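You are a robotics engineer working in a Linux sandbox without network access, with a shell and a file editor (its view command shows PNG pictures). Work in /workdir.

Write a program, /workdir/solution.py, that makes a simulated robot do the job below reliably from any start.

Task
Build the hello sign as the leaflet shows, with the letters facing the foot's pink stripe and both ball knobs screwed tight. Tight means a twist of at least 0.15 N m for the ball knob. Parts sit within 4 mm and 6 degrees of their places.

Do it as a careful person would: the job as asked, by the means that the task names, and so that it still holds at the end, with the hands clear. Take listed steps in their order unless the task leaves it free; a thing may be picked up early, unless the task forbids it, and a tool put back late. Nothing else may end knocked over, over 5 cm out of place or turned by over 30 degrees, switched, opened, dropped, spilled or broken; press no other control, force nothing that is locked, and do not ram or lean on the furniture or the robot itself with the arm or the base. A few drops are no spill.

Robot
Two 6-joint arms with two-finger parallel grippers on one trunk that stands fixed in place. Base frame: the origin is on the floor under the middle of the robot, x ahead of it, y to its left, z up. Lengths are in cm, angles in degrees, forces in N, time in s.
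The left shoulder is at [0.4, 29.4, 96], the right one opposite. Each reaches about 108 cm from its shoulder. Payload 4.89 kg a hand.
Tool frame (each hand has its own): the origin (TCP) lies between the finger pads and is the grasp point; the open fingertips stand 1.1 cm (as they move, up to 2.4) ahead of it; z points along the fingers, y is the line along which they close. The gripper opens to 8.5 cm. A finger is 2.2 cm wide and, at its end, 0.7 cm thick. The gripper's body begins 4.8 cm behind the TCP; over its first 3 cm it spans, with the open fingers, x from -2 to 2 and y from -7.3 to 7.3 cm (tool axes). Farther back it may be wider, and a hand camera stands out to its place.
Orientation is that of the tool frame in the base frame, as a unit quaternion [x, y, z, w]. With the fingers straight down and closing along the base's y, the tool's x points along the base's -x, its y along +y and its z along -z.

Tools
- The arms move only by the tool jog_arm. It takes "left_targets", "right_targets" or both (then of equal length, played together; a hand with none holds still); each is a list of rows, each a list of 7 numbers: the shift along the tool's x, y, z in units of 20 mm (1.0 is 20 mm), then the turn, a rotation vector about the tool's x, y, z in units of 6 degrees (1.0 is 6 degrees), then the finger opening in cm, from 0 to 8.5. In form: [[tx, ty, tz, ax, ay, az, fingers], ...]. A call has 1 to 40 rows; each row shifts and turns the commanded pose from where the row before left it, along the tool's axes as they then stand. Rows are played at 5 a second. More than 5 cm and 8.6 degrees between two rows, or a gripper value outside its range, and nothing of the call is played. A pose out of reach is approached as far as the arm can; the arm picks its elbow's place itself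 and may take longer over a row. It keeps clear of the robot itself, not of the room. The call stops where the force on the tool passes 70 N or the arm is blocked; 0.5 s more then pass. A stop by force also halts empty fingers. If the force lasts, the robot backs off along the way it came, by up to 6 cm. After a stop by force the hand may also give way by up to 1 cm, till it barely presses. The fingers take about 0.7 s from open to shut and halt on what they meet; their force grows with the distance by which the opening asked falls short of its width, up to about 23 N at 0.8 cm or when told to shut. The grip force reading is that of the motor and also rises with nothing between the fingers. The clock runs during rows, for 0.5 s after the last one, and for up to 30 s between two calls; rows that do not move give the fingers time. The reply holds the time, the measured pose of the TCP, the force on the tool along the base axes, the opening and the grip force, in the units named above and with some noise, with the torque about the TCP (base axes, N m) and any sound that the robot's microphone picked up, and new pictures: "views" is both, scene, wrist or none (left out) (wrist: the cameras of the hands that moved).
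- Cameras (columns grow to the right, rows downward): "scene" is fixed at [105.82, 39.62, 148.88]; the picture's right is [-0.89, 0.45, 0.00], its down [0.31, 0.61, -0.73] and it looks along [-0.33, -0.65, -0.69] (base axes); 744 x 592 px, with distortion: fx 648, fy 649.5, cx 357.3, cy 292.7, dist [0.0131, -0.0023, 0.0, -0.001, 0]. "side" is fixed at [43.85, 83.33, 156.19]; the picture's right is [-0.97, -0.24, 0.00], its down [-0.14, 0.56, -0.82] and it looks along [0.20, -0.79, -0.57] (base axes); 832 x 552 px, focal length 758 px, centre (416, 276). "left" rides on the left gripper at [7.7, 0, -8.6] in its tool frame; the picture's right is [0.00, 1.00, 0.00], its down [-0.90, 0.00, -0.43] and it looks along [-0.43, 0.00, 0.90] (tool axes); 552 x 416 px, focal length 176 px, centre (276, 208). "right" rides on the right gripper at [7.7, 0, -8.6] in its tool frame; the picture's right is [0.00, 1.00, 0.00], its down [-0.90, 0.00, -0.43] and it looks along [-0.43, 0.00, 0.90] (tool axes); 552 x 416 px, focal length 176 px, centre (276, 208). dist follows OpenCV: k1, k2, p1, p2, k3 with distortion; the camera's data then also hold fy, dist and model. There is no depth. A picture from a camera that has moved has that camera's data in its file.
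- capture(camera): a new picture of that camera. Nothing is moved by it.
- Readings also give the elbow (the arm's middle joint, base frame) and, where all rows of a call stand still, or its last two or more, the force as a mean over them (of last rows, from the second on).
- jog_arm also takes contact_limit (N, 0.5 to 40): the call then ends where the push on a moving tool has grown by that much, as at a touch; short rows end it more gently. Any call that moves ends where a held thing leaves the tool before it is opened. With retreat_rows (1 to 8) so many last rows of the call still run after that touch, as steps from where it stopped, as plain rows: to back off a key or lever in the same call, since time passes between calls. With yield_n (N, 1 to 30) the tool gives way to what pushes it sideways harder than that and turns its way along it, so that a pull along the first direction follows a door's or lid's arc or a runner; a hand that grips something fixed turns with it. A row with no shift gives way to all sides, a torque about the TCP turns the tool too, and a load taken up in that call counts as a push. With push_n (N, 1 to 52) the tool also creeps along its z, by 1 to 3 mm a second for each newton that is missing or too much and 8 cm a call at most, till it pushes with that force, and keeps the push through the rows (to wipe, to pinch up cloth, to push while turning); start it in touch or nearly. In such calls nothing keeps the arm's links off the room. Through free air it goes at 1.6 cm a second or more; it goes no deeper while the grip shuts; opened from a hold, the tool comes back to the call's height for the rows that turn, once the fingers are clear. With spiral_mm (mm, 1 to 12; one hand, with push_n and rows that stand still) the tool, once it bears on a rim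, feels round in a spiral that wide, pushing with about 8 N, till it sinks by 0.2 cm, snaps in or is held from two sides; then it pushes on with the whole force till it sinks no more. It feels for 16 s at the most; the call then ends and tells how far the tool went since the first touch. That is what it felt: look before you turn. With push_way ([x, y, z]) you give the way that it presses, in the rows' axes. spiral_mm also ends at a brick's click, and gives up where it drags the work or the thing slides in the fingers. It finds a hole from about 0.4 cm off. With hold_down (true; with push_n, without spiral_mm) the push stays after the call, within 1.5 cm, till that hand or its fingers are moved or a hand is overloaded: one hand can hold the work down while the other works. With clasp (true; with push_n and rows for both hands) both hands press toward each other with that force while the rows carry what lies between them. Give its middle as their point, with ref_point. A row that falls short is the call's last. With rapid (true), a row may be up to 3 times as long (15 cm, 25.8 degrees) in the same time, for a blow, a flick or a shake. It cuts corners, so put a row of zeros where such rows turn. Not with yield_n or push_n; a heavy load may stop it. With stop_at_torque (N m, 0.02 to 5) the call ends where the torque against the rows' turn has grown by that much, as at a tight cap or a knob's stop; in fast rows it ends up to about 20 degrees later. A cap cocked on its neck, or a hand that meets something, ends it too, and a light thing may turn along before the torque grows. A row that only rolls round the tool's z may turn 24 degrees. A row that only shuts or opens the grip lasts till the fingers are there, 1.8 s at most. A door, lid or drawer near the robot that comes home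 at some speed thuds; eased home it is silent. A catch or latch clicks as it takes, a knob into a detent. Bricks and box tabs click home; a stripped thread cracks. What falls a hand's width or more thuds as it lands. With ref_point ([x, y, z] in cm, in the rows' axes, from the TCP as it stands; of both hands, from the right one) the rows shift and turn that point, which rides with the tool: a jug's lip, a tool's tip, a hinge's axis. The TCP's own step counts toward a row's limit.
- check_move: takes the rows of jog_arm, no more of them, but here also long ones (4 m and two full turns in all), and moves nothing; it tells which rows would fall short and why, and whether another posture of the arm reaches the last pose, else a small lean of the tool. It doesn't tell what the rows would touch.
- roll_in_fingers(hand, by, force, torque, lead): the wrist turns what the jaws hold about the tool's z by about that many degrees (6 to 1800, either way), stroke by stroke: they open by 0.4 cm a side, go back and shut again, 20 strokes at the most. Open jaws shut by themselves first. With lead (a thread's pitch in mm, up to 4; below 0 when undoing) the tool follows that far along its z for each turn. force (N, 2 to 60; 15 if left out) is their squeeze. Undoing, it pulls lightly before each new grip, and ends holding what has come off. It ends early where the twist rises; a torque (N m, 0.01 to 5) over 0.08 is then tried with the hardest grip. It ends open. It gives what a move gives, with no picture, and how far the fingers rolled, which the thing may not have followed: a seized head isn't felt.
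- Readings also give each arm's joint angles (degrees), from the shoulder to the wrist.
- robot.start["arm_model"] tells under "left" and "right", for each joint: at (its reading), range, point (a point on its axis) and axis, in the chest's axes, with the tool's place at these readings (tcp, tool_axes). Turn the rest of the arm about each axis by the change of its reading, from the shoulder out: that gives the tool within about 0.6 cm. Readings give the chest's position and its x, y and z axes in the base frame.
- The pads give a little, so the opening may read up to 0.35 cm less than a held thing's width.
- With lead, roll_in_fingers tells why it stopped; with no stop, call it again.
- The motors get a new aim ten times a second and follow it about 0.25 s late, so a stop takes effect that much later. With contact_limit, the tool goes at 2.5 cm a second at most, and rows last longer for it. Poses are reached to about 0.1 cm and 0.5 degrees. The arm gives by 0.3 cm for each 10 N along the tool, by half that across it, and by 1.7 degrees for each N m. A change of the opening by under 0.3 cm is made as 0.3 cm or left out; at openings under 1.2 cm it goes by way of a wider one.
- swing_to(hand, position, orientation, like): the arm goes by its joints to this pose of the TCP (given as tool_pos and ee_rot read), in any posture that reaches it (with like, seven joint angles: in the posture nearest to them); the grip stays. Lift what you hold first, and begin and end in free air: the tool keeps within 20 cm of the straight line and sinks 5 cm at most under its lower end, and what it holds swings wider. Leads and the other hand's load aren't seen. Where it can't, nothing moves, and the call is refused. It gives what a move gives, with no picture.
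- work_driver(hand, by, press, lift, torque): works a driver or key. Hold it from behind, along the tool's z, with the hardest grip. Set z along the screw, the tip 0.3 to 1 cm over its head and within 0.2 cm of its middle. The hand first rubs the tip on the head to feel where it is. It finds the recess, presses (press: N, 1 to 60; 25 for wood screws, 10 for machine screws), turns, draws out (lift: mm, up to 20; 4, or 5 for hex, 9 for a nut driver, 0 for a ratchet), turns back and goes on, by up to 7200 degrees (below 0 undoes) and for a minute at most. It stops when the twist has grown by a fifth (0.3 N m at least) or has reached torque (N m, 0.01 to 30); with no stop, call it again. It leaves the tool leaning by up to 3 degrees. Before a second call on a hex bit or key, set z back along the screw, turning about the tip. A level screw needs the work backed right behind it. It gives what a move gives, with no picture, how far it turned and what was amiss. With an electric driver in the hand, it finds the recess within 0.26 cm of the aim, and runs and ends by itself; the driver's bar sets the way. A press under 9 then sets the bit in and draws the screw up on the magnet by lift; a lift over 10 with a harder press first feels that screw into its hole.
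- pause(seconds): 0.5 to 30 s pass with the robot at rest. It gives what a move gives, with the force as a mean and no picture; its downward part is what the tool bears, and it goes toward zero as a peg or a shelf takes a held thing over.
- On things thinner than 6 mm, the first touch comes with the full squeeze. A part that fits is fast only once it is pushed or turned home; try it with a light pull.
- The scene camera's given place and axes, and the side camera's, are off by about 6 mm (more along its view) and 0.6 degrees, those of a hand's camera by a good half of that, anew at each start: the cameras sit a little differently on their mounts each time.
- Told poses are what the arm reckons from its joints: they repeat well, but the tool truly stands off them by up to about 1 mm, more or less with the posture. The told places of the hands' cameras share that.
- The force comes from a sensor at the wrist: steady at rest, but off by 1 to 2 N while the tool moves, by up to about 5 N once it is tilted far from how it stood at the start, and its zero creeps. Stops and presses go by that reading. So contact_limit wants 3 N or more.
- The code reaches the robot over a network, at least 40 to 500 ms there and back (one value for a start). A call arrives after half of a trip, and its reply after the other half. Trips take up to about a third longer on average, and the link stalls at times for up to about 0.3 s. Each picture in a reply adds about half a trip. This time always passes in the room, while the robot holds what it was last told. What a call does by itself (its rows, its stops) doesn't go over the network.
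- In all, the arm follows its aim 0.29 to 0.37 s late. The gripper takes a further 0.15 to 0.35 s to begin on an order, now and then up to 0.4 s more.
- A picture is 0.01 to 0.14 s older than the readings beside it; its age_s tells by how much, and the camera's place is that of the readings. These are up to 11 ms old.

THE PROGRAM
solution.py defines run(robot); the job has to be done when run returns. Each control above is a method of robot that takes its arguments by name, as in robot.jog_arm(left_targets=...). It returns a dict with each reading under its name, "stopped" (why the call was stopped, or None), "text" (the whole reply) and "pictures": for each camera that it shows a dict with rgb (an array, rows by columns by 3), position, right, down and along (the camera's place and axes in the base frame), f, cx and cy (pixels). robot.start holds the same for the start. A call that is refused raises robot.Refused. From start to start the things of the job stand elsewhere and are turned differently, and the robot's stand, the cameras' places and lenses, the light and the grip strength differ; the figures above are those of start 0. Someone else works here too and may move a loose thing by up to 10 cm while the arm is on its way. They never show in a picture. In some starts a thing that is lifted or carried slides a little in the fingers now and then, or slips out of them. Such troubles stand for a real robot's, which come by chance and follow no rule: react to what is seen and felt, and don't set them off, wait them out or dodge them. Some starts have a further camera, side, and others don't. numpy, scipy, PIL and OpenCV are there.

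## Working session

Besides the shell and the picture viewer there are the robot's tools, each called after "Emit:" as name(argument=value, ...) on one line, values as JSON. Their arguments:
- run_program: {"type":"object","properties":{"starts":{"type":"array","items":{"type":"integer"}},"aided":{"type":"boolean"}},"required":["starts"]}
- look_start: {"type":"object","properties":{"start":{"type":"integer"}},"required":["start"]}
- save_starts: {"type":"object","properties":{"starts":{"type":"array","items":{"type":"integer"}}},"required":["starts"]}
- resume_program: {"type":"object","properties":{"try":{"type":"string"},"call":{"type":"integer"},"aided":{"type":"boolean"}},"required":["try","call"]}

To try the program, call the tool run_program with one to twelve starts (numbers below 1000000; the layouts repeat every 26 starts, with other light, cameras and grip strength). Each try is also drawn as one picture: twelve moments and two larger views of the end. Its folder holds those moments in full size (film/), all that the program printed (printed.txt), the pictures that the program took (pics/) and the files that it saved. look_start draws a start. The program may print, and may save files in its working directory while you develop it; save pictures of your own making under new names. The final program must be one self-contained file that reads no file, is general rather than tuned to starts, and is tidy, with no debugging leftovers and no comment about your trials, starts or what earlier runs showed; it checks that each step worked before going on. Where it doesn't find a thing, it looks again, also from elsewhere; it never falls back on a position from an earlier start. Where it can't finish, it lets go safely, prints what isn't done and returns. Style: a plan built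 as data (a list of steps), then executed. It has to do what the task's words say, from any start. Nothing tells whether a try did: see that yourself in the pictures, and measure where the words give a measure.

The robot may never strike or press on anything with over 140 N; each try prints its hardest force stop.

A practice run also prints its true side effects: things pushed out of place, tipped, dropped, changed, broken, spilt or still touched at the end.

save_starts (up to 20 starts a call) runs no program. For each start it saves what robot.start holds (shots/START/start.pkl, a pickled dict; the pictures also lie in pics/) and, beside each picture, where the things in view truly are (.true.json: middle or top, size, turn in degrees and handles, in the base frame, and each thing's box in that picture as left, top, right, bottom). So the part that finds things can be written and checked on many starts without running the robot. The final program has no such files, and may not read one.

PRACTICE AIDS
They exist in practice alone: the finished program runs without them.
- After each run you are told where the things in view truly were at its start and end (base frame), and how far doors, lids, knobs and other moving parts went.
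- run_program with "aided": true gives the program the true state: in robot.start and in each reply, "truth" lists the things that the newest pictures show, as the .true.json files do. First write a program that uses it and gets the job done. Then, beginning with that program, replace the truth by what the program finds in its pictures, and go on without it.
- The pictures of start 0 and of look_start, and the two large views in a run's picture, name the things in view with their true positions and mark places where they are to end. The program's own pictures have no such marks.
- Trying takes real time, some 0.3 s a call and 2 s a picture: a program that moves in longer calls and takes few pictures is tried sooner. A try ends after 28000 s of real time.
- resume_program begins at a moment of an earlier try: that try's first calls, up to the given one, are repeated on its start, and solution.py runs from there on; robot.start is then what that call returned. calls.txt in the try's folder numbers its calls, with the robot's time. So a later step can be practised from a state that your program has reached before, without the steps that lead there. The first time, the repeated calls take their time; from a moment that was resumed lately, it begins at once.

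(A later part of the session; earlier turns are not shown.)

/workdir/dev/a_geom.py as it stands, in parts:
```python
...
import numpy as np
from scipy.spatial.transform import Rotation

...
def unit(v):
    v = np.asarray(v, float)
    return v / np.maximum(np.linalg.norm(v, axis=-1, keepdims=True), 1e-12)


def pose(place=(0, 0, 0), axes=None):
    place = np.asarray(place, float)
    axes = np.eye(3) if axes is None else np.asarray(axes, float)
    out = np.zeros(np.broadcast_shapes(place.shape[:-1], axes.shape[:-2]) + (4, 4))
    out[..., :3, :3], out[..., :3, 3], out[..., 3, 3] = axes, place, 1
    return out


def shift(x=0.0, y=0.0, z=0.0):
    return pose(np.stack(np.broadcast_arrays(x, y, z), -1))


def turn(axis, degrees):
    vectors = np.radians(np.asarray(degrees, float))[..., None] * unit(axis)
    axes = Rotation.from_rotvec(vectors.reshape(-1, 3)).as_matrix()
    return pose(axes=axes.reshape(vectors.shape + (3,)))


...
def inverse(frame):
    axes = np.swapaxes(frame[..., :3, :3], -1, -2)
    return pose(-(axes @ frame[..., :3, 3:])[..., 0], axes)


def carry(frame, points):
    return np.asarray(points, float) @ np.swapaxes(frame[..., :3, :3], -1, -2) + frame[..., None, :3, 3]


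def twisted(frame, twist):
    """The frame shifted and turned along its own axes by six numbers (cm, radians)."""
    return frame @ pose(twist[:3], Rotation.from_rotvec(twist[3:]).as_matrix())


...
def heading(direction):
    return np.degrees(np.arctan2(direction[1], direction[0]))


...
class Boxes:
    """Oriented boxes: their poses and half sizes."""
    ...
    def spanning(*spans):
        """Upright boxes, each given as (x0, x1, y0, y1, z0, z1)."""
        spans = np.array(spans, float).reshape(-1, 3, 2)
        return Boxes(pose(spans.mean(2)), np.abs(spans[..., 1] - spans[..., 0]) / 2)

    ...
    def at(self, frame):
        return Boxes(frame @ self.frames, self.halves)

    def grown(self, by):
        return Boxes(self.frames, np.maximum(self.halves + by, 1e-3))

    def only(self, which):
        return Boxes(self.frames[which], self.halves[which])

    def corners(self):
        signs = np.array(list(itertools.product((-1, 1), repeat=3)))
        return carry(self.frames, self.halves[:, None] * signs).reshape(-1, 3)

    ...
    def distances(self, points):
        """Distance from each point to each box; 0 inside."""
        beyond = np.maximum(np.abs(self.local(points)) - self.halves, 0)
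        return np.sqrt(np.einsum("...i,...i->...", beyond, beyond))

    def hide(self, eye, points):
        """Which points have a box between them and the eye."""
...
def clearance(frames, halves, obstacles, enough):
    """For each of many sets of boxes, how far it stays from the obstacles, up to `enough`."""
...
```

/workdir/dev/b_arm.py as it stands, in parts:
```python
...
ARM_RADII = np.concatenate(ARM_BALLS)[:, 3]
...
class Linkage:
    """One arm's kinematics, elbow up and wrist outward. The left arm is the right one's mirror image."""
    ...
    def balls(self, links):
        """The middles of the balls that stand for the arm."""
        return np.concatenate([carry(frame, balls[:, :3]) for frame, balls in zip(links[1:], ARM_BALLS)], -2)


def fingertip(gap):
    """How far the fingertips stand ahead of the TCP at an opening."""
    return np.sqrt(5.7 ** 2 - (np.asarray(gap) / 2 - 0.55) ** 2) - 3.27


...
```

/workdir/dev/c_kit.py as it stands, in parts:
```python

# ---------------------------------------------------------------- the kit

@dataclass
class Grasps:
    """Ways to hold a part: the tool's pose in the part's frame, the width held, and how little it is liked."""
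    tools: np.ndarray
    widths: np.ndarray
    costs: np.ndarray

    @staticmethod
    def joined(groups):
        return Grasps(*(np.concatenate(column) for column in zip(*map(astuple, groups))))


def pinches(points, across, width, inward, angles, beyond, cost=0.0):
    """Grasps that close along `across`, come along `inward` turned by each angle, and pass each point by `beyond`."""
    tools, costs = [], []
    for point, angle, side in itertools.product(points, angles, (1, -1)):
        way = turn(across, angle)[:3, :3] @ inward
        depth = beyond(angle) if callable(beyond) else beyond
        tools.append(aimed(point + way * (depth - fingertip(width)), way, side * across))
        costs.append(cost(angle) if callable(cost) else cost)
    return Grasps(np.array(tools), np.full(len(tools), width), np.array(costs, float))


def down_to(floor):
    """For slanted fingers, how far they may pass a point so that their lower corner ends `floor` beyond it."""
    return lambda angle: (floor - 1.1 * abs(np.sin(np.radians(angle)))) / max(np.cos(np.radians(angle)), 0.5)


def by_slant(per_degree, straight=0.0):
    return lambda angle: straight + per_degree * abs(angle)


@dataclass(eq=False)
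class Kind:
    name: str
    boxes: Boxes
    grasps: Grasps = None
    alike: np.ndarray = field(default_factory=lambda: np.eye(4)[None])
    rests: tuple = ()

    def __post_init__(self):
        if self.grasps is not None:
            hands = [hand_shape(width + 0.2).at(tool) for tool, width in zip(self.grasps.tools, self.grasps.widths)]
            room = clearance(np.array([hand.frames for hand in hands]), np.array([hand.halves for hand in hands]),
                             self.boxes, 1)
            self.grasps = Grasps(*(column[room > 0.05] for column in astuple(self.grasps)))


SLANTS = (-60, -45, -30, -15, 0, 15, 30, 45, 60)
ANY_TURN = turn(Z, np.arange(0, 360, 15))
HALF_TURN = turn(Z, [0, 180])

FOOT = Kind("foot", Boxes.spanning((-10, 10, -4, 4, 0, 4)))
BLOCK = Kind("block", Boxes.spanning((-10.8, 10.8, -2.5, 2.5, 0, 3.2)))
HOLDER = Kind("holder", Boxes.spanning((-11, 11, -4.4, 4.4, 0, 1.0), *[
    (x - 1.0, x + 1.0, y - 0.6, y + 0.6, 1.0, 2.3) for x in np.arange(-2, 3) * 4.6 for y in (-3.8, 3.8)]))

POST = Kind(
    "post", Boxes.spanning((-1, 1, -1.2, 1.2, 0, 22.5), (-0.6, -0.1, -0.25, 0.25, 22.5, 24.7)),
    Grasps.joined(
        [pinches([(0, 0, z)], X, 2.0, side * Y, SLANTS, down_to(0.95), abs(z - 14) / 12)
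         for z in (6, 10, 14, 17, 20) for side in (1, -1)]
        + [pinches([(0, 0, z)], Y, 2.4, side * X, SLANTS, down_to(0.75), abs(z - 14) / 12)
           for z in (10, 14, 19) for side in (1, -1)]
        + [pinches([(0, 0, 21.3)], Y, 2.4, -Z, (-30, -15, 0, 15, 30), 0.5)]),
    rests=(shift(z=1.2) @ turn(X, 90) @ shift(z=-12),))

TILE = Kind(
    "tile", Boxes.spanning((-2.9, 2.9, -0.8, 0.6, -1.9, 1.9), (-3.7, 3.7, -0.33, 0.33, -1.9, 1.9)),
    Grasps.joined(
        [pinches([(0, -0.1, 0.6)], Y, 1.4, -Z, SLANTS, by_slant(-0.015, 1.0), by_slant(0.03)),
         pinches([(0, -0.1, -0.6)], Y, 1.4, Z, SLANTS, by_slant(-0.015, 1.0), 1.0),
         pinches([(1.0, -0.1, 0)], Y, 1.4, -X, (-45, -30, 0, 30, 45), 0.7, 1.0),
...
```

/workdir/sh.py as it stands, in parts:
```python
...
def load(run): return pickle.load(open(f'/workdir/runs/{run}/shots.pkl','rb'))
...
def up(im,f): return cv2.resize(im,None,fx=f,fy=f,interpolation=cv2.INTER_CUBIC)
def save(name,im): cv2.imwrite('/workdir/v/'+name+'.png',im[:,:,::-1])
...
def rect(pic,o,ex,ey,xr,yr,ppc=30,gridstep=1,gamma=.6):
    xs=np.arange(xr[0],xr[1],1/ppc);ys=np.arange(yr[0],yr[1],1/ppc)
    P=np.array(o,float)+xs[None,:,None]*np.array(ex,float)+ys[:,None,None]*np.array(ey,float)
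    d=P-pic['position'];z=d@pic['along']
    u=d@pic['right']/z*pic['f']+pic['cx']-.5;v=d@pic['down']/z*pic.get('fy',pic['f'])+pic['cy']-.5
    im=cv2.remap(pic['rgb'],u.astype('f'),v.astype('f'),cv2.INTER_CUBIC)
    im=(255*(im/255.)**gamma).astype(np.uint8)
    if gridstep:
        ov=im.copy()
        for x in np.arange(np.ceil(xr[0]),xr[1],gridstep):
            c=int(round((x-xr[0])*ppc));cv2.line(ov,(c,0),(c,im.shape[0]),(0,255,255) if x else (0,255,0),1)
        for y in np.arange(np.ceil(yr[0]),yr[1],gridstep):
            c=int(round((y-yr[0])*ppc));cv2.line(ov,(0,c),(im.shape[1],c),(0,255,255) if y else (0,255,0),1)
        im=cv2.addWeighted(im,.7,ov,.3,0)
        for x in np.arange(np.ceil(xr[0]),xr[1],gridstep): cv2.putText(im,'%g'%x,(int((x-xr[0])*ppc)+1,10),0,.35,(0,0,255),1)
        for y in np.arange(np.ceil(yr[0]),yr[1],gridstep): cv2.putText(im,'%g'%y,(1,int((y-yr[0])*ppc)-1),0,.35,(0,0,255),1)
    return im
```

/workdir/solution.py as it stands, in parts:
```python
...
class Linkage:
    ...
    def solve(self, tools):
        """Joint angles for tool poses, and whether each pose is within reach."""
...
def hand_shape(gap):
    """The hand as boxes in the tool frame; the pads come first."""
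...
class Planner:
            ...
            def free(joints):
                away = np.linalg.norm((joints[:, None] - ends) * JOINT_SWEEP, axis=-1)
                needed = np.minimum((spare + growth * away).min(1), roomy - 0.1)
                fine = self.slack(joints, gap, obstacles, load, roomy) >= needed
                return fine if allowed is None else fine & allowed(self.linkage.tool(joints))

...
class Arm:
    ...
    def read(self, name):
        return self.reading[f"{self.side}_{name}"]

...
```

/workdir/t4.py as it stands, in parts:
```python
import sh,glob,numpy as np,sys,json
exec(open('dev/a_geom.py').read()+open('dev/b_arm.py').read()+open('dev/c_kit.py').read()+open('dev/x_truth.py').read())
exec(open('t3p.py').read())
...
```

```bash
cd /workdir
python3 - <<'E'
import re
s=open('/workdir/dev/c_kit.py').read()
head='''

# ---------------------------------------------------------------- the kit

HUES = {  # hue (red over green, green over blue) against the table's, and its spread
    "table": (0, -0.02, 0.07, 0.07), "white": (-0.24, -0.23, 0.1, 0.1), "pale": (0.05, 0.2, 0.09, 0.08),
    "brown": (0.38, 0.3, 0.1, 0.2), "gold": (0.24, 0.9, 0.17, 0.3), "orange": (0.85, 0.45, 0.17, 0.17),
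    "pink": (0.8, -0.55, 0.25, 0.17), "red": (1.75, -0.3, 0.35, 0.25), "teal": (-1.4, -0.2, 0.35, 0.17),
    "blue": (-0.68, -0.78, 0.2, 0.24), "purple": (0.25, -1.05, 0.2, 0.3), "green": (-0.6, 0.25, 0.22, 0.2)}
COLOURS = [*HUES, "bright", "dark"]


def slab(*span):
    return Boxes.spanning(span).corners()


def rings(place, *levels):
    """Points on circles round an upright line, each given by its height and radius."""
    return np.vstack([place + Z * z + 1.01 * radius * turn(Z, np.arange(0, 360, 22.5))[:, :3, 0] for z, radius in levels])


class Look:
    """What a thing looks like: convex patches, each of one colour. The first one's is the thing's own."""

    def __init__(self, *patches):
        self.colour = COLOURS.index(patches[0][0])
        self.colours = np.array([COLOURS.index(colour) for colour, _ in patches])
        self.middles = np.array([points.mean(0) for _, points in patches])
        hulls = [ConvexHull(points) for _, points in patches]
        planes = [np.unique(hull.equations.round(5), axis=0) for hull in hulls]
        self.planes, self.firsts = np.vstack(planes), np.cumsum([0, *map(len, planes)])[:-1]
        self.bodies = [points for colour, points in patches if colour == patches[0][0]]
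        samples = []
        for number, hull in enumerate(hulls):
            for face, corner in zip(*np.nonzero(hull.neighbors > np.arange(hull.nsimplex)[:, None])):
                normals = hull.equations[[face, hull.neighbors[face, corner]], :3]
                a, b = hull.points[np.delete(hull.simplices[face], corner)]
                count = int(min(np.linalg.norm(b - a) / 0.3, 40)) + 1
                if normals[0] @ normals[1] < 0.9999 and np.linalg.norm(b - a) > 0.06:
                    samples += [(a + (b - a) * (n + 0.5) / count, (b - a) / count, normals, number) for n in range(count)]
        self.points, self.steps, self.normals, self.patches = map(np.array, zip(*samples))

    def outline(self, eye):
        """The samples that lie on the patches' outlines as seen from a place, and that the thing itself leaves free."""
        front = np.einsum("nki,ni->nk", self.normals, eye - self.points) > 0
        rim = np.flatnonzero(front[:, 0] != front[:, 1])
        slope = (self.points[rim] - eye) @ self.planes[:, :3].T
        share = -(self.planes @ (*eye, 1) + 0.004) / np.where(slope == 0, 1e-9, slope)
        enter = np.maximum.reduceat(np.where(slope < 0, share, -np.inf), self.firsts, 1)
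        leave = np.minimum.reduceat(np.where(slope < 0, np.inf, share), self.firsts, 1)
        alike = self.colours[self.patches[rim], None] == self.colours
        return rim[~((enter < leave) & (leave > 0) & (alike | (enter < 1))).any(1)]

'''
i=s.index('@dataclass\nclass Grasps');j=s.index('@dataclass(eq=False)')
mid=s[i:j]
tail='''@dataclass(eq=False)
class Kind:
    """A sort of thing. `rests` are the ways to set it down on the table, `lies` the ways it may be found there."""
    name: str
    boxes: Boxes
    look: Look
    grasps: Grasps = None
    alike: np.ndarray = field(default_factory=lambda: np.eye(4)[None])
    rests: tuple = ()
    lies: tuple = (np.eye(4),)

    def __post_init__(self):
        if self.grasps is not None:
            hands = [hand_shape(width + 0.2).at(tool) for tool, width in zip(self.grasps.tools, self.grasps.widths)]
            room = clearance(np.array([hand.frames for hand in hands]), np.array([hand.halves for hand in hands]),
                             self.boxes, 1)
            self.grasps = Grasps(*(column[room > 0.05] for column in astuple(self.grasps)))


SLANTS = (-60, -45, -30, -15, 0, 15, 30, 45, 60)
ANY_TURN = turn(Z, np.arange(0, 360, 15))
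HALF_TURN = turn(Z, [0, 180])
TABLE_TOP = 74.0

TABLE = Kind("table", Boxes.spanning((0, 70, 0, 200, -5, 0)), Look(("bright", slab(0, 65, 0, 110, -0.01, 0))))

BOARD = turn(Y, 30)
LEAFLET = Kind("leaflet", Boxes.spanning((-0.2, 6, -21.2, 21.2, 0, 30.2)).at(BOARD),
               Look(("white", carry(BOARD, slab(0, 0.05, -21, 21, 0, 29.7)))))

FOOT = Kind(
    "foot", Boxes.spanning((-10, 10, -4, 4, 0, 4)),
    Look(("white", slab(-10, 10, -4, 4, 0, 4)), ("bright", slab(-10, 10, -4, 4, 3.99, 4.01)),
         ("pink", slab(-6, 6, -4.02, -4, 1.65, 2.35)),
         *[("dark", slab(x - 1.03, x + 1.03, -1.23, 1.23, 4.01, 4.02)) for x in (-4, 4)],
         *[("dark", rings((x, y, 0), (4.01, 0.34), (4.02, 0.34))) for x, y in ((-8, 2.1), (-8, -2.1), (8, 0))]))

BLOCK = Kind(
    "tulip block", Boxes.spanning((-10.8, 10.8, -2.5, 2.5, 0, 3.2)),
    Look(("pale", slab(-10.8, 10.8, -2.5, 2.5, 0, 3.2)), ("bright", slab(-10.8, 10.8, -2.5, 2.5, 3.19, 3.21))),
    alike=HALF_TURN)

HOLDER = Kind(
    "tile holder", Boxes.spanning((-11, 11, -4.4, 4.4, 0, 1.0), *[
        (x - 1.0, x + 1.0, y - 0.6, y + 0.6, 1.0, 2.3) for x in np.arange(-2, 3) * 4.6 for y in (-3.8, 3.8)]),
    Look(("pale", slab(-11, 11, -4.4, 4.4, 0, 1.0)), ("bright", slab(-11, 11, -4.4, 4.4, 0.99, 1.01))),
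    alike=HALF_TURN)

POST = Kind(
    "post", Boxes.spanning((-1, 1, -1.2, 1.2, 0, 22.5), (-0.6, -0.1, -0.25, 0.25, 22.5, 24.7)),
    Look(("brown", slab(-1, 1, -1.2, 1.2, 0, 22.5)), ("gold", rings((-0.35, 0, 0), (22.5, 0.25), (24.7, 0.25))),
         ("dark", slab(1, 1.01, -0.4, 0.4, 0, 22.5))),
    Grasps.joined(
        [pinches([(0, 0, z)], X, 2.0, side * Y, SLANTS, down_to(0.95), abs(z - 14) / 12)
         for z in (6, 10, 14, 17, 20) for side in (1, -1)]
        + [pinches([(0, 0, z)], Y, 2.4, side * X, SLANTS, down_to(0.75), abs(z - 14) / 12)
           for z in (10, 14, 19) for side in (1, -1)]
        + [pinches([(0, 0, 21.3)], Y, 2.4, -Z, (-30, -15, 0, 15, 30), 0.5)]),
    rests=(shift(z=1.2) @ turn(X, 90) @ shift(z=-12),),
    lies=tuple(shift(z=z) @ turn(X, 90) @ turn(Z, roll) @ shift(z=-11.25)
               for roll, z in ((0, 1.2), (180, 1.2), (90, 1), (270, 1))))

TILE_GRASPS = Grasps.joined(
    [pinches([(0, -0.1, 0.6)], Y, 1.4, -Z, SLANTS, by_slant(-0.015, 1.0), by_slant(0.03)),
     pinches([(0, -0.1, -0.6)], Y, 1.4, Z, SLANTS, by_slant(-0.015, 1.0), 1.0),
     pinches([(1.0, -0.1, 0)], Y, 1.4, -X, (-45, -30, 0, 30, 45), 0.7, 1.0),
     pinches([(-1.0, -0.1, 0)], Y, 1.4, X, (-45, -30, 0, 30, 45), 0.7, 1.0),
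     pinches([(0, 0, 0)], X, 7.4, Y, SLANTS, down_to(0.45), 1.5),
     pinches([(0, 0, 0)], X, 7.4, -Y, SLANTS, down_to(0.45), 1.5),
     pinches([(0, 0, 0)], X, 7.4, -Z, (-15, 0, 15), 0.3, 1.5),
     pinches([(0, 0, 0)], Z, 3.8, Y, (-45, -30, 0, 30, 45), down_to(0.45), 1.0),
     pinches([(0, 0, 0)], Z, 3.8, -Y, (-45, -30, 0, 30, 45), down_to(0.45), 1.0)])


def tile(letter, colour, strokes, symmetric=False):
    """A letter tile; each stroke of its letter is given as (x0, x1, z0, z1)."""
    return Kind(
        f"letter {letter}", Boxes.spanning((-2.9, 2.9, -0.8, 0.6, -1.9, 1.9), (-3.7, 3.7, -0.33, 0.33, -1.9, 1.9)),
        Look((colour, slab(-2.9, 2.9, -0.6, 0.6, -1.9, 1.9)), (colour, slab(-3.7, 3.7, -0.33, 0.33, -1.9, 1.9)),
             *[("white", slab(x0, x1, -0.8, -0.6, z0, z1)) for x0, x1, z0, z1 in strokes]),
        TILE_GRASPS, rests=(shift(z=1.9), shift(z=0.6) @ turn(X, -90)),
        lies=(shift(z=1.9), shift(z=0.6) @ turn(X, -90), shift(z=0.8) @ turn(X, 90))
        + (() if symmetric else (shift(z=1.9) @ turn(Y, 180),)))


STEM, BASE = (-1.05, -0.45, -1.3, 1.3), (-1.05, 1.05, -1.3, -0.7)
TILE_H = tile("H", "pink", [STEM, (0.45, 1.05, -1.3, 1.3), (-0.5, 0.5, -0.3, 0.3)], symmetric=True)
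TILE_E = tile("E", "teal", [STEM, BASE, (-1.05, 1.05, 0.7, 1.3), (-0.5, 0.8, -0.3, 0.3)])
TILE_L = tile("L", "blue", [STEM, BASE])
TILE_O = tile("O", "orange", [(-1.1, -0.6, -0.8, 0.8), (0.6, 1.1, -0.8, 0.8), (-0.7, 0.7, 0.75, 1.25),
                              (-0.7, 0.7, -1.25, -0.75)], symmetric=True)

RAIL = Kind(
    "rail", Boxes.spanning((-6, 6, -1.3, 1.3, -0.6, 0.6)),
    Look(("brown", slab(-6, 6, -1.3, 1.3, -0.6, 0.6)), ("dark", slab(-0.62, 0.62, -0.5, 0.5, 0.6, 0.61)),
         *[("dark", rings((x, 0, 0), (0.6, 0.35), (0.61, 0.35))) for x in (-4.35, 4.35)]),
    Grasps.joined([pinches([(x, 0, 0)], Y, 2.6, -Z, SLANTS[1:-1], down_to(0.4), by_slant(0.02, abs(x) / 3))
                   for x in (-4.5, -2.5, 0, 2.5, 4.5)]),
    alike=HALF_TURN, rests=(shift(z=0.6),), lies=(shift(z=0.6), shift(z=1.3) @ turn(X, 90)))

KNOB_RESTS = (shift(z=1.9), shift(z=1.35) @ turn(Y, -75))
KNOB = Kind(
    "knob", Boxes.spanning((-1.1, 1.1, -1.1, 1.1, -1.1, 1.1), (-0.8, 0.8, -0.8, 0.8, -1.9, 0)),
    Look(("gold", rings(0, *[(1.35 * np.sin(a), 1.35 * np.cos(a)) for a in np.radians(np.arange(-60, 81, 20))])),
         ("gold", rings(0, (-1.9, 0.9), (-0.9, 0.9)))),
    Grasps.joined([pinches([(0, 0, 0)], Y, 2.7, -Z, np.arange(0, 76, 12.5), 0.6)]
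                  + [pinches([(0, 0, 0)], unit(Y + skew * Z), 2.7, unit(skew * Y - Z), (50, 75), 0.6, 0.8)
                     for skew in (-0.2, 0.2)]),
    alike=ANY_TURN, rests=KNOB_RESTS, lies=KNOB_RESTS)

LOBE = np.vstack([carry(shift(0.8, 0, 3.5) @ turn(X, 90), rings(0, (-0.6, 1), (0.6, 1))), slab(0, 0.2, -0.6, 0.6, 1.3, 2)])
HEART = Kind(
    "heart", Boxes.spanning((-1.8, 1.8, -0.6, 0.6, 1.1, 4.5), (-0.6, 0.6, -0.5, 0.5, 0, 1.1)),
    Look(("red", LOBE), ("red", LOBE * (-1, 1, 1)), ("red", slab(-1.1, 1.1, -0.8, 0.8, 1.1, 1.3))),
    Grasps.joined([pinches([(0, 0, 3.2)], Y, 1.2, -Z, SLANTS, 0.7, by_slant(0.02)),
                   pinches([(0, 0, 3.4)], X, 3.6, -Z, SLANTS, 0.7, 1.0)]),
    alike=HALF_TURN, lies=(shift(z=2.1), shift(z=0.7) @ turn(X, 90) @ shift(z=-3)))


def tulip(name, colour, length):
    head = length - 1.2
    return Kind(
        f"{name} tulip", Boxes.spanning((-1.2, 1.2, -1.2, 1.2, head - 1.2, length), (-0.3, 0.3, -0.3, 0.3, 0, head)),
        Look((colour, rings(Z * length, (-3.1, 0.35), (-2.4, 1.05), (-1.5, 1.2), (-0.6, 1.1), (-0.1, 0.9))),
             ("green", rings(0, (0, 0.3), (length - 3.1, 0.3)))),
        Grasps.joined([pinches([(0, 0, head - 3.9)], Y, 0.6, -Z, (-75, -60, -45, 45, 60, 75), 0.8),
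                       pinches([(0, 0, head)], Y, 2.4, -Z, SLANTS, 0.8, 1.5)]),
        alike=ANY_TURN,
        lies=(shift(z=0.6), shift(z=1.2) @ turn(Y, 90 - np.degrees(0.9 / head)) @ shift(z=-head)))


RED_TULIP, PURPLE_TULIP, YELLOW_TULIP = (
    tulip("red", "red", 15.4), tulip("purple", "purple", 12.9), tulip("yellow", "gold", 10.4))
'''
open('/workdir/dev/c_kit.py','w').write(head+'\n'+mid+tail)
a=open('/workdir/dev/a_geom.py').read()
a=a.replace("from scipy.spatial.transform import Rotation","from scipy.spatial import ConvexHull\nfrom scipy.spatial.transform import Rotation")
open('/workdir/dev/a_geom.py','w').write(a)
E
cat > dev/f_see.py <<'E'


# ---------------------------------------------------------------- seeing

HUE_TABLE = np.array(list(HUES.values()), np.float32)
BRIGHT, DARK = COLOURS.index("bright"), COLOURS.index("dark")
ON_TABLE = (2, 2, 0.02, 0.2, 0.2, 15)       # how far a pose may be off: three shifts, three turns
ANY_WAY = (2, 2, 1, 8, 8, 15)


@dataclass(eq=False)
class Thing:
    kind: Kind
    pose: np.ndarray = None

    @property
    def boxes(self):
        return self.kind.boxes.at(self.pose)

    @property
    def middle(self):
        return carry(self.pose, self.kind.look.middles[:1])[0]


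@dataclass(eq=False)
class Camera:
    """How far a camera may be off its told pose, and how far it was found to be."""
    spread: tuple
    error: np.ndarray = field(default_factory=lambda: np.zeros(6))


def tone(rgb):
    """Pixel values on a scale on which a change of light is a shift."""
    return np.log((rgb + 10) / (295 - rgb))


def hue(rgb):
    return -np.diff(tone(rgb), axis=-1)


class View:
    """A picture, its camera's geometry, and the robot's parts that stood in it."""

    def __init__(self, picture, camera, robot_boxes):
        self.camera, self.robot_boxes = camera, robot_boxes
        self.rgb = cv2.GaussianBlur(picture["rgb"].astype(np.float32), (0, 0), 0.5)
        axes = np.stack([picture[name] for name in ("right", "down", "along")], 1)
        self.told = pose(picture["position"], Rotation.from_matrix(axes).as_matrix())
        self.focal = np.array([picture["f"], picture.get("fy", picture["f"])])
        self.centre = np.array([picture["cx"], picture["cy"]]) - 0.5
        self.distortion = picture.get("dist", np.zeros(5))
        self.table_hue = np.array([0.4, 0.46], np.float32)

    @property
    def frame(self):
        return twisted(self.told, self.camera.error)

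    def project(self, points):
        """Pixel places and depths of points, and which of them fall into the picture."""
        local = carry(inverse(self.frame), points)
        depth = local[..., 2]
        x, y = np.moveaxis(local[..., :2] / np.maximum(depth, 1e-3)[..., None], -1, 0)
        k1, k2, p1, p2, k3 = self.distortion
        r = x * x + y * y
        gain = 1 + r * (k1 + r * (k2 + r * k3))
        pixels = self.centre + self.focal * np.stack([x * gain + 2 * p1 * x * y + p2 * (r + 2 * x * x),
                                                      y * gain + 2 * p2 * x * y + p1 * (r + 2 * y * y)], -1)
        inside = (pixels > 3).all(-1) & (pixels < np.array(self.rgb.shape[1::-1]) - 4).all(-1) & (r < 6) & (depth > 2)
        return pixels, depth, inside

    def shows(self, points, blinds):
        """Which points are in the picture with neither the robot nor one of the blinds before them."""
        shown = self.project(points)[2]
        if shown.any():
            eye, wanted = self.frame[:3, 3], points[shown]
            boxes = Boxes.joined([self.robot_boxes, blinds])
            middle, spread = wanted.mean(0), np.linalg.norm(np.ptp(wanted, axis=0))
            way = eye + np.linspace(0, 1, 12)[:, None] * (middle - eye)
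            near = boxes.distances(way).min(0) < spread + np.linalg.norm(middle - eye) / 20
            shown[shown] = ~boxes.only(near).hide(eye, wanted)
        return shown

    def colours(self, pixels):
        """The picture's colours at a table of pixel places."""
        return cv2.remap(self.rgb, pixels.astype(np.float32), None, cv2.INTER_LINEAR, borderMode=cv2.BORDER_REPLICATE)

    def balance(self, points, blinds):
        """Takes the table's hue from points of its top."""
        pixels = self.project(points[self.shows(points, blinds)])[0]
        if len(pixels) > 30:
            rgb = self.colours(pixels[None])[0]
            hues, usable = hue(rgb), (rgb[:, 0] > 45) & (rgb[:, 0] < 250)
            for width in (0.25, 0.12, 0.08, 0.08):
                weights = usable * np.exp(-((hues - self.table_hue) ** 2).sum(1) / (2 * width ** 2))
                self.table_hue = np.float32((weights @ hues + self.table_hue) / (weights.sum() + 1))

    def evidence(self, rgb, colours):
        """How much a table of pixels speaks for the colour given for each of its rows."""
        colours = np.broadcast_to(colours, rgb.shape[:1])
        noise = (3 / (rgb[..., 1:2] + 10)) ** 2
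        offset = hue(rgb) - self.table_hue
        spread_a, spread_b = HUE_TABLE[:, 2] ** 2 + noise, HUE_TABLE[:, 3] ** 2 + noise
        misfit = (offset[..., :1] - HUE_TABLE[:, 0]) ** 2 / spread_a + (offset[..., 1:] - HUE_TABLE[:, 1]) ** 2 / spread_b
        odds = (1 + misfit / 6) ** -4 / np.sqrt(spread_a * spread_b)
        own = odds[np.arange(len(rgb)), :, np.minimum(colours, len(HUES) - 1)] / odds.sum(-1)
        own *= np.clip((rgb.max(-1) - 12) / 16, 0, 1)
        light = 2 * tone(rgb).mean(-1)
        return np.where(colours[:, None] == BRIGHT, light, np.where(colours[:, None] == DARK, -light, own))


class Outline:
    """Samples along what a view should show of a thing's outlines."""

    def __init__(self, thing, view, blinds):
        look, frame = thing.kind.look, view.frame
        eye = carry(inverse(thing.pose), frame[None, :3, 3])[0]
        rim = look.outline(eye)
        rim = rim[view.shows(carry(thing.pose, look.points[rim]), blinds)]
        patches, rays = look.patches[rim], look.points[rim] - eye
        across = np.cross(rays, look.steps[rim])
        inward = np.einsum("ni,ni->n", look.middles[patches] - eye, unit(across))
        outward = unit(across) * -np.sign(inward)[:, None] @ thing.pose[:3, :3].T
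        flat = outward @ frame[:3, :2]
        self.view, self.colours, self.patches = view, look.colours[patches], patches
        self.points = carry(thing.pose, look.points[rim])
        self.pixels, depths, _ = view.project(self.points)
        self.normals = unit(flat)
        self.gains = outward * (view.focal[0] / depths / np.linalg.norm(flat, axis=1))[:, None]
        lengths = np.linalg.norm(across, axis=1) * view.focal[0] / depths / np.linalg.norm(rays, axis=1)
        self.halves = np.abs(inward) * np.linalg.norm(self.gains, axis=1)
        self.weights = np.minimum(lengths / 3, 1) * np.clip(self.halves - 0.6, 0, 1)

    def profiles(self, offsets):
        rgb = self.view.colours(self.pixels[:, None] + offsets[..., None] * self.normals[:, None])
        return rgb, self.view.evidence(rgb, self.colours)

    def matches(self):
        """How well each sample parts its patch's colour from another one, from -1 to 1."""
        if not len(self.points):
            return np.zeros(0)
        evidence = self.profiles(np.clip(self.halves, 1, 2)[:, None] * (-1, 1))[1]
        return np.clip(evidence[:, 0] - evidence[:, 1], -1, 1)

    def edges(self, reach):
        """How far out from each sample its edge lies in the picture (pixels), and how plain that edge is."""
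        stride = max(0.5, reach / 8)
        offsets = stride * np.arange(-int(reach / stride) - 4, int(reach / stride) + 5)
        rgb, evidence = self.profiles(offsets)
        slope = np.linalg.norm(rgb[:, 2:] - rgb[:, :-2], axis=-1)
        spans = np.lib.stride_tricks.sliding_window_view(evidence, 3, 1).mean(-1)
        step = np.clip(spans[:, :-6] - spans[:, 6:], 0, 1)
        before, slope, after, offsets = slope[:, 2:-4], slope[:, 3:-3], slope[:, 4:-2], offsets[4:-4]
        contrast = slope / (slope + 0.08 * rgb[:, 4:-4].mean(-1) + 4)
        plain = step * contrast * ((slope >= before) & (slope > after))
        best = np.arange(len(plain)), (plain / (1 + (offsets / reach) ** 2)).argmax(1)
        bend = np.maximum(2 * slope[best] - before[best] - after[best], 1e-6)
        return offsets[best[1]] + stride * np.clip((after[best] - before[best]) / bend / 2, -0.5, 0.5), plain[best]


def in_radians(spread):
    return np.r_[spread[:3], np.radians(spread[3:])]


def fit(things, views, blinds, spread, reaches=(6, 4, 2.5, 2), axes=None, cameras=()):
    """Moves things, and corrects cameras, till the outlines lie on the views' edges.

    `blinds` gives what may hide a thing. `spread` tells how far each may be off, along `axes` (a pose) if given, else
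    along the base's axes at its middle.
    """
    anchors = [pose(thing.middle) if axes is None else axes for thing in things]
    held = [inverse(anchor) @ thing.pose for anchor, thing in zip(anchors, things)]
    state = np.array([np.zeros(6)] * len(things) + [camera.error for camera in cameras])
    stiffness = np.concatenate([in_radians(spread)] * len(things) + [in_radians(c.spread) for c in cameras]) ** -2.0

    def moments(frame, outline):
        gains = outline.gains @ frame[:3, :3]
        return np.hstack([gains, np.cross(carry(inverse(frame), outline.points), gains)])

    for reach in reaches:
        rows, offsets, weights = [np.zeros((0, state.size))], [[]], [[]]
        for number, thing in enumerate(things):
            before = blinds(thing)
            for outline in (Outline(thing, view, before) for view in views):
                if len(outline.points):
                    slopes = np.zeros((len(outline.points), *state.shape))
                    slopes[:, number] = moments(anchors[number] @ pose(state[number, :3]), outline)
                    if outline.view.camera in cameras:
                        slopes[:, len(things) + cameras.index(outline.view.camera)] = -moments(outline.view.frame, outline)
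                    offset, plain = outline.edges(reach)
                    rows.append(slopes.reshape(len(slopes), -1))
                    offsets.append(offset)
                    weights.append(plain * outline.weights)
        rows, offsets, weights = map(np.concatenate, (rows, offsets, weights))
        step = np.zeros(state.size)
        for width in reach * np.array([1, 0.5, 0.3, 0.25]):
            trusted = rows.T * weights / (1 + ((offsets - rows @ step) / width) ** 2) ** 2
            step = np.linalg.solve(trusted @ rows + np.diag(stiffness), trusted @ offsets - stiffness * state.ravel())
        state += step.reshape(state.shape)
        for thing, anchor, hold, twist in zip(things, anchors, held, state):
            thing.pose = twisted(anchor, twist) @ hold
        for camera, error in zip(cameras, state[len(things):]):
            camera.error = error.copy()


def agreement(thing, views, blinds):
    """Per patch, how much of a thing's outlines the views should show, and how much of that they bear out."""
    totals = np.zeros((2, len(thing.kind.look.colours)))
    for view in views:
        outline = Outline(thing, view, blinds)
        np.add.at(totals[0], outline.patches, outline.weights)
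        np.add.at(totals[1], outline.patches, outline.weights * outline.matches())
    return totals
E
cat > lib.py <<'E'
import sh,glob,sys,json,pickle,time
for f in ('a_geom','b_arm','c_kit','d_plan','e_arm','f_see'): exec(compile(open(f'/workdir/dev/{f}.py').read(),f,'exec'))
np.set_printoptions(precision=2,suppress=True,linewidth=190)
def draw(view,things,blinds,f=2,box=None):
    im=sh.up(np.uint8(255*(view.rgb/255)**.7),f).copy()
    for t in things:
        o=Outline(t,view,blinds(t));m=o.matches()
        for p,w,k in zip(o.pixels,o.weights,m):
            if w>.02:cv2.circle(im,tuple(int(x) for x in ((p+.5)*f-.5)*16),8,(0,255,0) if k>.3 else (255,0,0),-1,cv2.LINE_AA,4)
    if box is not None:
        c=(view.project(box[0][None])[0][0]*f).astype(int);r=box[1]*f;im=cv2.copyMakeBorder(im,2000,2000,2000,2000,0)[2000+c[1]-r:2000+c[1]+r,2000+c[0]-r:2000+c[0]+r]
    return im
E
python3 -c "
exec(open('lib.py').read())
s=sh.load('010_start27');print(s[1]['r'].keys(),s[0]['r'].keys())
for k in (FOOT,POST,KNOB,TILE_E,RED_TULIP,HEART):print(k.name,len(k.look.points),len(k.look.planes))
print(open('runs/010_start27/solution.py').read()[-1500:])"
```

```text
dict_keys(['stopped', 'text', 'taken', 'truth']) dict_keys(['stopped', 'text', 'taken', 'truth'])
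foot 1000 84
post 564 30
knob 560 132
letter E 500 36
red tulip 1056 84
heart 334 36
ot_top_z']));return t
def raw(b,h,rows,**kw):
    b.last=b.r.jog_arm(**{h+'_targets':rows},views='none',**kw);b.cmd[h]=b.T(h)
    print('raw',kw,'at',b.T(h)[:3,3],'F',b.last[h+'_contact_force'],'Tq',b.last[h+'_wrist_torque'],'t',b.last['t'],b.last['stopped'],{k:v for k,v in b.last.items() if not k.startswith(('left','right','chest','t','stopped','pictures'))})
sn=lambda d:np.sin(np.radians(d));cs=lambda d:np.cos(np.radians(d))
def run(robot):
    b=Bot(robot);tr=robot.start['truth']
    foot=[t for t in tr if t['name']=='sign foot'][0];posts=[t for t in tr if t['name']=='grooved post']
    c=np.array(foot['centre']);h='left' if c[1]>20 else 'right';o='left' if h=='right' else 'right'
    a=45 if c[1]>20 else -45 if c[1]<-55 else 0
    heart=np.array([t for t in tr if t['name']=='heart topper'][0]['centre'])
    room=pose([*heart[:2],74])@turn(Z,a)@shift(-7,-8)
    Lo=Linkage(o,robot.start);q=np.delete(robot.start[o+'_joint angles'],2)
    jgo(b,o,Lo.tool([q[0],-30,115,85,90,q[5]]))
    L=Linkage(h,robot.start)
    b.go(h,shift(z=106-b.T(h)[2,3])@b.T(h))
    b.cap('scene','scene')
    for i,(u,v,z,yaw,tilt) in enumerate([(12,42,30,0,0),(12,42,27,80,0),(12,42,27,-80,0),(12,26,26,0,0),(24,28,22,0,10),(24,50,20,-20,15),(8,62,24,0,0),(24,62,20,50,10),(15,42,17,0,0)]):
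        T=room@pose([u,v,z],D(yaw,tilt))
        while not L.solve(T)[1]:
            d=L.base-T[:3,3];d[2]=0;T=pose(unit(d))@T
        jgo(b,h,T);b.cap(h,'v%d'%i)
    pickle.dump(robot.start,open('start.pkl','wb'))
```

```bash
cd /workdir && python3 - <<'E'
s=open('dev/f_see.py').read()
s=s.replace('''        self.camera, self.robot_boxes = camera, robot_boxes
''','''        self.camera = camera
        self.robot_boxes = robot_boxes.only(robot_boxes.distances(np.array(picture["position"])) > 0.5)
''')
s+='''

# ---------------------------------------------------------------- finding things

NOTHING = Boxes.spanning()


def grid(xs, ys, z=0.0):
    return np.stack(np.broadcast_arrays(np.asarray(xs, float)[:, None], ys, z), -1)


def sample(views, points, colour, blinds):
    """For each view, the evidence for a colour at a table of points; NaN where it does not show them."""
    return np.array([np.where(view.shows(points, blinds), view.evidence(view.colours(view.project(points)[0]), colour),
                              np.nan) for view in views])


def find_table(views):
    """The table's near right corner: its front edge is the long line between bright top and dark floor."""
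    along, out = np.arange(-110, 110, 1.5), np.arange(25, 85, 1.0)
    best = (0, None)
    for angle in range(-70, 71, 2):
        frame = shift(z=TABLE_TOP) @ turn(Z, angle)
        light = sample(views, carry(frame, grid(out, along)), BRIGHT, NOTHING)
        rise = np.minimum(light[:, 3:-1], light[:, 4:]) - np.maximum(light[:, :-4], light[:, 1:-3])
        rise = np.nan_to_num(np.clip(rise, -0.5, 1.5) - 0.5).sum(0)
        runs = np.cumsum(rise[:, ::-1], 1)[:, ::-1]
        gains = runs - np.minimum.accumulate(runs[:, ::-1], 1)[:, ::-1]
        row, column = np.unravel_index(gains.argmax(), gains.shape)
        best = max(best, (gains.max(), frame @ shift(out[row + 2], along[column])), key=lambda pair: pair[0])
    return Thing(TABLE, best[1])
'''
open('dev/f_see.py','w').write(s)
s=open('dev/b_arm.py').read()
s=s.replace('''

def fingertip(gap)''','''
    def boxes(self, joints, gap):
        """The whole arm and its hand as boxes."""
        links = self.links(joints)
        turret, elbow = links[0][:3, 3], links[1][:3, 3]
        upper_arm = np.linspace(turret, elbow, 6) + 13.8 * links[0][:3, 1]
        middles, radii = np.vstack([self.balls(links), upper_arm]), np.r_[ARM_RADII, [6.5] * 6]
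        return Boxes.joined([Boxes(pose(middles), np.outer(radii, [0.9] * 3)),
                             hand_shape(round(float(gap), 1)).grown(0.1).at(links[-1])])


def fingertip(gap)''')
open('dev/b_arm.py','w').write(s)
E
cat >> lib.py <<'E'
def start_views(i):
    st=pickle.load(open(f'/workdir/shots/{i}/start.pkl','rb')) if isinstance(i,int) else i
    rb=Boxes.joined([Linkage(h,st).boxes(np.delete(st[h+'_joint angles'],2),8.5) for h in('left','right')])
    return [View(p,Camera((.4,.4,.5,.4,.4,.4) if c in('left','right') else (.6,.6,1,.6,.6,.6)),rb) for c,p in st['pictures'].items() if c!='side']
E
cat > t6.py <<'E'
exec(open('lib.py').read())
ims=[];R={}
for i in range(26):
    V=start_views(i);t=time.time();T=find_table(V);p0=T.pose.copy()
    fit([T],V,lambda t:NOTHING,(4,4,.02,.02,.02,3),(16,10,6,3,2))
    print(i,p0[:2,3],round(heading(p0[:,0])),T.pose[:2,3],round(heading(T.pose[:,0]),1),round(time.time()-t,1));R[i]=T.pose
    P=carry(T.pose,grid(np.arange(75,-10,-.4),np.arange(115,-12,-.4)));v=V[0]
    im=v.colours(v.project(P)[0]).astype(np.uint8);im[187,:]=(0,255,0);im[:,287]=(0,255,0);ims.append(im)
sh.save('a',sh.grid(ims,6));pickle.dump(R,open('v/rooms.pkl','wb'))
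E
python3 t6.py
```

```text
0 [ 60. -62.] 0 [ 59.53 -61.14] -0.2 9.1
1 [ 60.  -63.5] 0 [ 60.82 -63.6 ] 0.5 10.1
2 [ 56. -53.] 0 [ 55.42 -53.29] -0.1 8.6
3 [ 55.  -66.5] 0 [ 55.28 -67.63] -0.1 8.2
4 [ 66. -47.] 0 [ 65.46 -47.6 ] 0.1 9.4
5 [75.25  3.79] 46 [74.85  3.71] 45.3 9.8
6 [ 55. -53.] 0 [ 55.45 -51.15] 0.2 8.6
7 [ 65. -50.] 0 [ 64.76 -48.8 ] -0.4 8.3
8 [ 65. -56.] 0 [ 65.37 -57.05] 0.1 9.1
9 [ 56. -62.] 0 [ 55.75 -63.7 ] -0.0 8.5
10 [ 66.  -63.5] 0 [ 65.71 -63.61] 0.3 7.6
11 [ 56. -68.] 0 [ 55.29 -69.79] -0.0 8.2
12 [ 55.  -57.5] 0 [ 54.93 -57.23] -0.1 9.0
13 [ 57.  -45.5] 0 [ 56.23 -44.17] -0.1 8.5
14 [ 66.  -57.5] 0 [ 65.27 -59.31] -0.0 8.3
15 [ 55.  -63.5] 0 [ 55.18 -64.92] -0.1 8.9
16 [ 55.  -57.5] 0 [ 54.73 -57.48] -0.6 8.9
17 [ 56. -38.] 0 [ 55.38 -38.87] -0.0 9.2
18 [ 11.08 -67.7 ] -44 [  9.8  -67.96] -45.1 6.9
19 [ 56.  -54.5] 0 [ 55.25 -53.31] -0.5 8.6
20 [ 60. -62.] 0 [ 60.69 -63.22] 0.2 9.5
21 [78.61  6.41] 44 [82.15  4.17] 45.0 10.3
22 [76.33  2.75] 46 [76.58  1.04] 45.3 8.7
23 [ 61.  -60.5] 0 [ 60.47 -63.89] -0.2 9.6
24 [ 66. -56.] 0 [ 64.81 -56.8 ] -0.2 8.6
25 [ 55.  -57.5] 0 [ 55.   -56.78] -0.1 9.3
```

View /workdir/v/a.png

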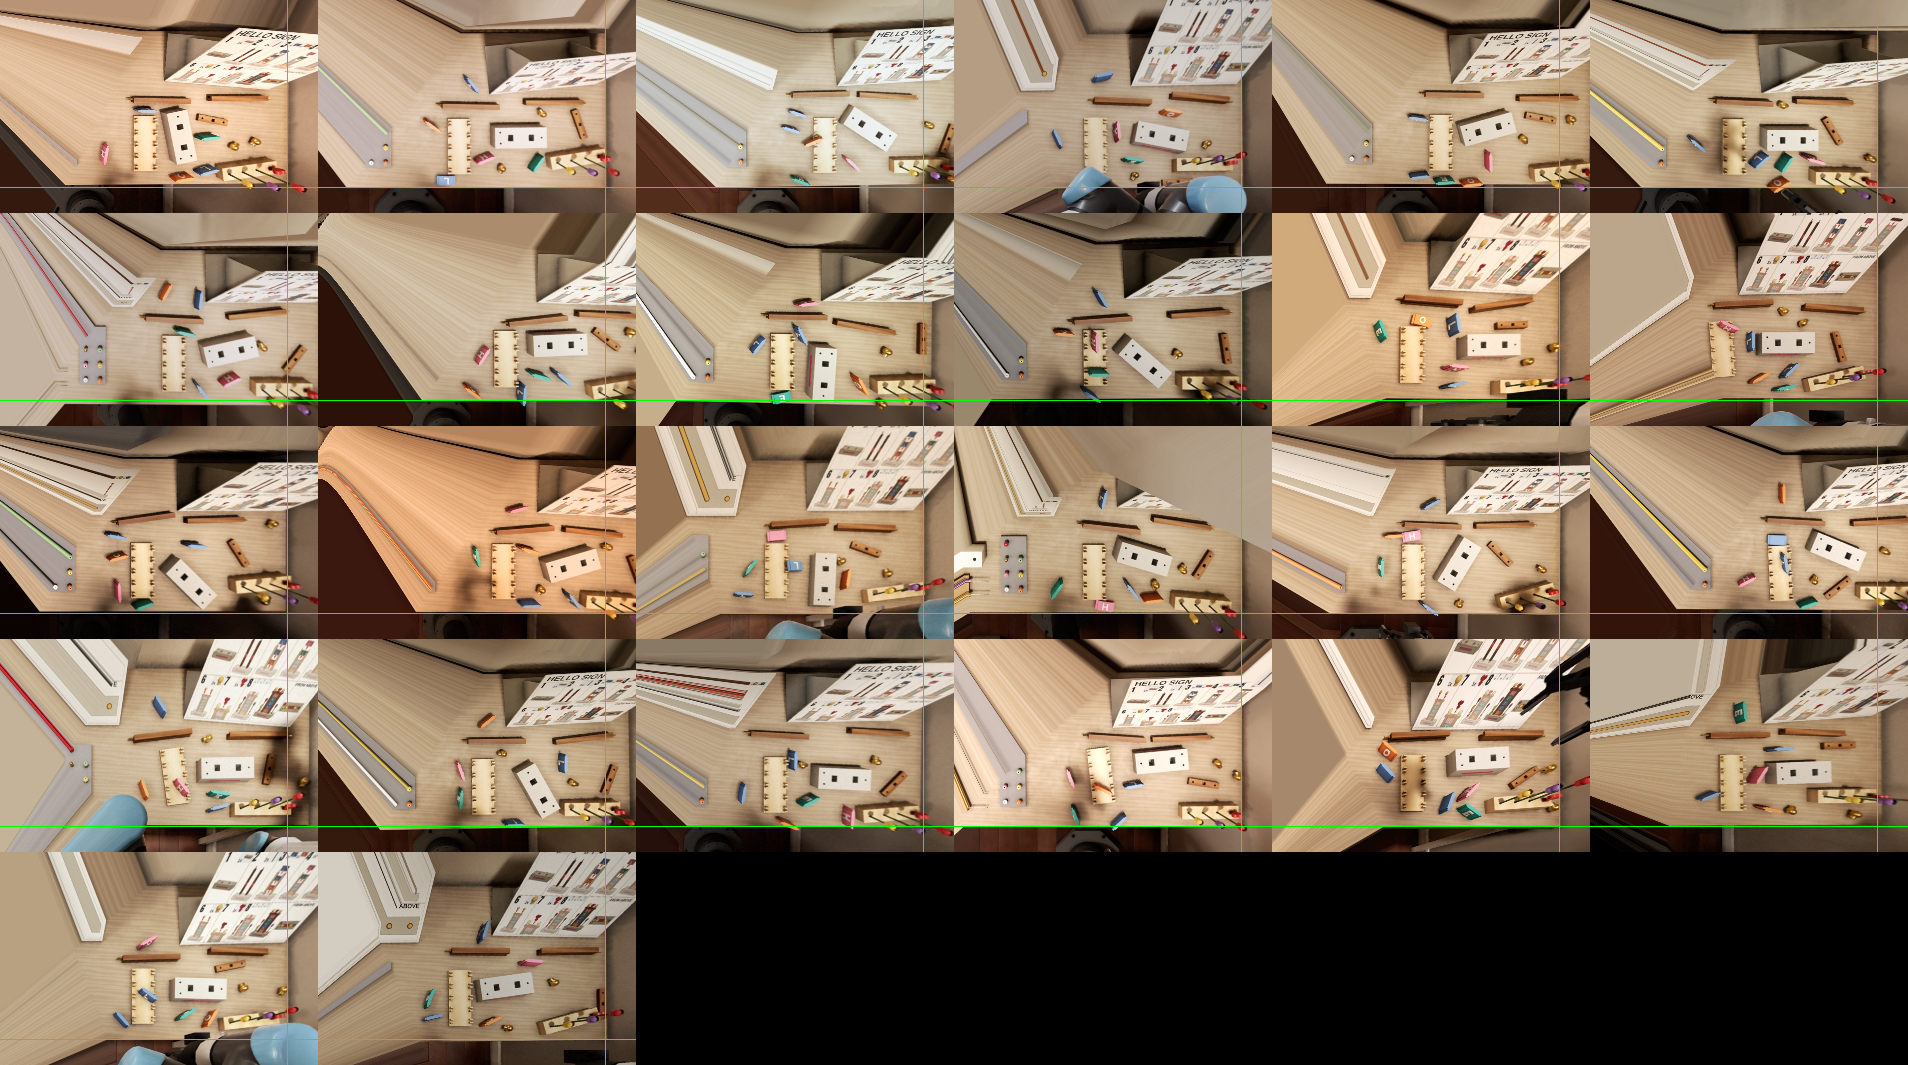

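```bash
cd /workdir && python3 - <<'E'
s=open('dev/f_see.py').read()
i=s.index('def find_table')
s=s[:i]+'''def rises(light, most):
    """Summed over the views, by how much each row of their samples is brighter just after it than just before."""
    light = np.pad(light, ((0, 0), (2, 2), (0, 0)), constant_values=np.nan)
    rise = np.minimum(light[:, 3:-1], light[:, 4:]) - np.maximum(light[:, :-4], light[:, 1:-3])
    return np.nan_to_num(np.clip(rise, 0, most) - most / 3).sum(0)


def find_table(views):
    """The table's near right corner. Its top is brighter than what lies beyond its front edge and its end."""
    span = np.arange(-130.0, 131)
    light = sample(views, grid(span, span, TABLE_TOP), BRIGHT, NOTHING).astype(np.float32)
    out, along = np.arange(25.0, 90), np.arange(-110.0, 110)
    lines = []
    for angle in range(-70, 71):
        cells = np.float32(carry(turn(Z, angle), grid(out, along))[..., 1::-1] - span[0])
        rise = rises(np.array([cv2.remap(one, cells, None, cv2.INTER_NEAREST, borderValue=np.nan) for one in light]), 1.5)
        runs = np.cumsum(rise[:, ::-1], 1)
        gains = (runs - np.minimum.accumulate(runs, 1))[:, ::-1]
        row, column = np.unravel_index(gains.argmax(), gains.shape)
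        lines.append((gains.max(), angle, out[row], along[column]))
    _, angle, front, end = max(lines)
    corner = shift(z=TABLE_TOP) @ turn(Z, angle) @ shift(front, end)
    ends = np.arange(-24, 6, 0.5)
    rise = rises(sample(views, carry(corner, grid(np.arange(1.0, 45), ends).swapaxes(0, 1)), BRIGHT, NOTHING), 0.4)
    return Thing(TABLE, corner @ shift(y=ends[rise.sum(1).argmax()]))
'''
open('dev/f_see.py','w').write(s)
E
sed -i 's/(4,4,.02,.02,.02,3),(16,10,6,3,2)/(1,1,.02,.02,.02,1),(6,4,3)/' t6.py; python3 t6.py
```

```text
0 [ 60.  -61.5] 0 [ 59.55 -61.15] -0.2 0.8
1 [ 60. -63.] 0 [ 60.78 -63.57] 0.5 0.7
2 [ 56.  -68.5] 0 [ 55.35 -68.39] -0.2 0.6
3 [ 55.  -67.5] 0 [ 55.27 -67.64] -0.1 0.6
4 [ 66. -58.] 0 [ 65.59 -58.21] 0.2 0.8
5 [74.6   3.18] 45 [74.88  3.72] 45.4 0.7
6 [ 55.  -63.5] 0 [ 55.54 -63.91] 0.2 0.7
7 [ 65. -68.] 0 [ 64.78 -68.08] -0.3 0.7
8 [ 65. -60.] 0 [ 65.36 -60.01] 0.1 0.7
9 [ 56. -63.] 0 [ 55.74 -63.68] -0.0 0.7
10 [ 66. -63.] 0 [ 65.71 -63.54] 0.3 0.6
11 [ 56.  -68.5] 0 [ 55.31 -69.79] -0.0 0.6
12 [ 55.  -56.5] 0 [ 54.94 -57.12] -0.0 0.8
13 [ 57. -61.] 0 [ 56.17 -60.97] -0.1 0.8
14 [ 66.  -58.5] 0 [ 65.28 -59.31] -0.0 0.7
15 [ 55. -61.] 0 [ 55.21 -60.99] -0.1 0.7
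16 [ 55.  -57.5] 0 [ 54.8 -57.5] -0.6 0.6
17 [ 56.  -56.5] 0 [ 55.26 -56.21] -0.1 0.7
18 [  4.24 -73.54] -45 [  4.56 -73.16] -45.1 0.6
19 [ 56. -63.] 0 [ 55.23 -63.23] -0.5 0.7
20 [ 60.  -61.5] 0 [ 60.71 -62.13] 0.2 0.7
21 [82.02  4.24] 45 [82.1   4.14] 45.0 0.8
22 [76.41  1.5 ] 44 [77.05  1.85] 44.7 0.6
23 [ 61.  -63.5] 0 [ 60.46 -63.74] -0.2 0.7
24 [ 66. -94.] 0 [ 64.35 -93.48] -0.6 0.7
25 [ 55.  -56.5] 0 [ 54.99 -56.71] -0.1 0.7
```

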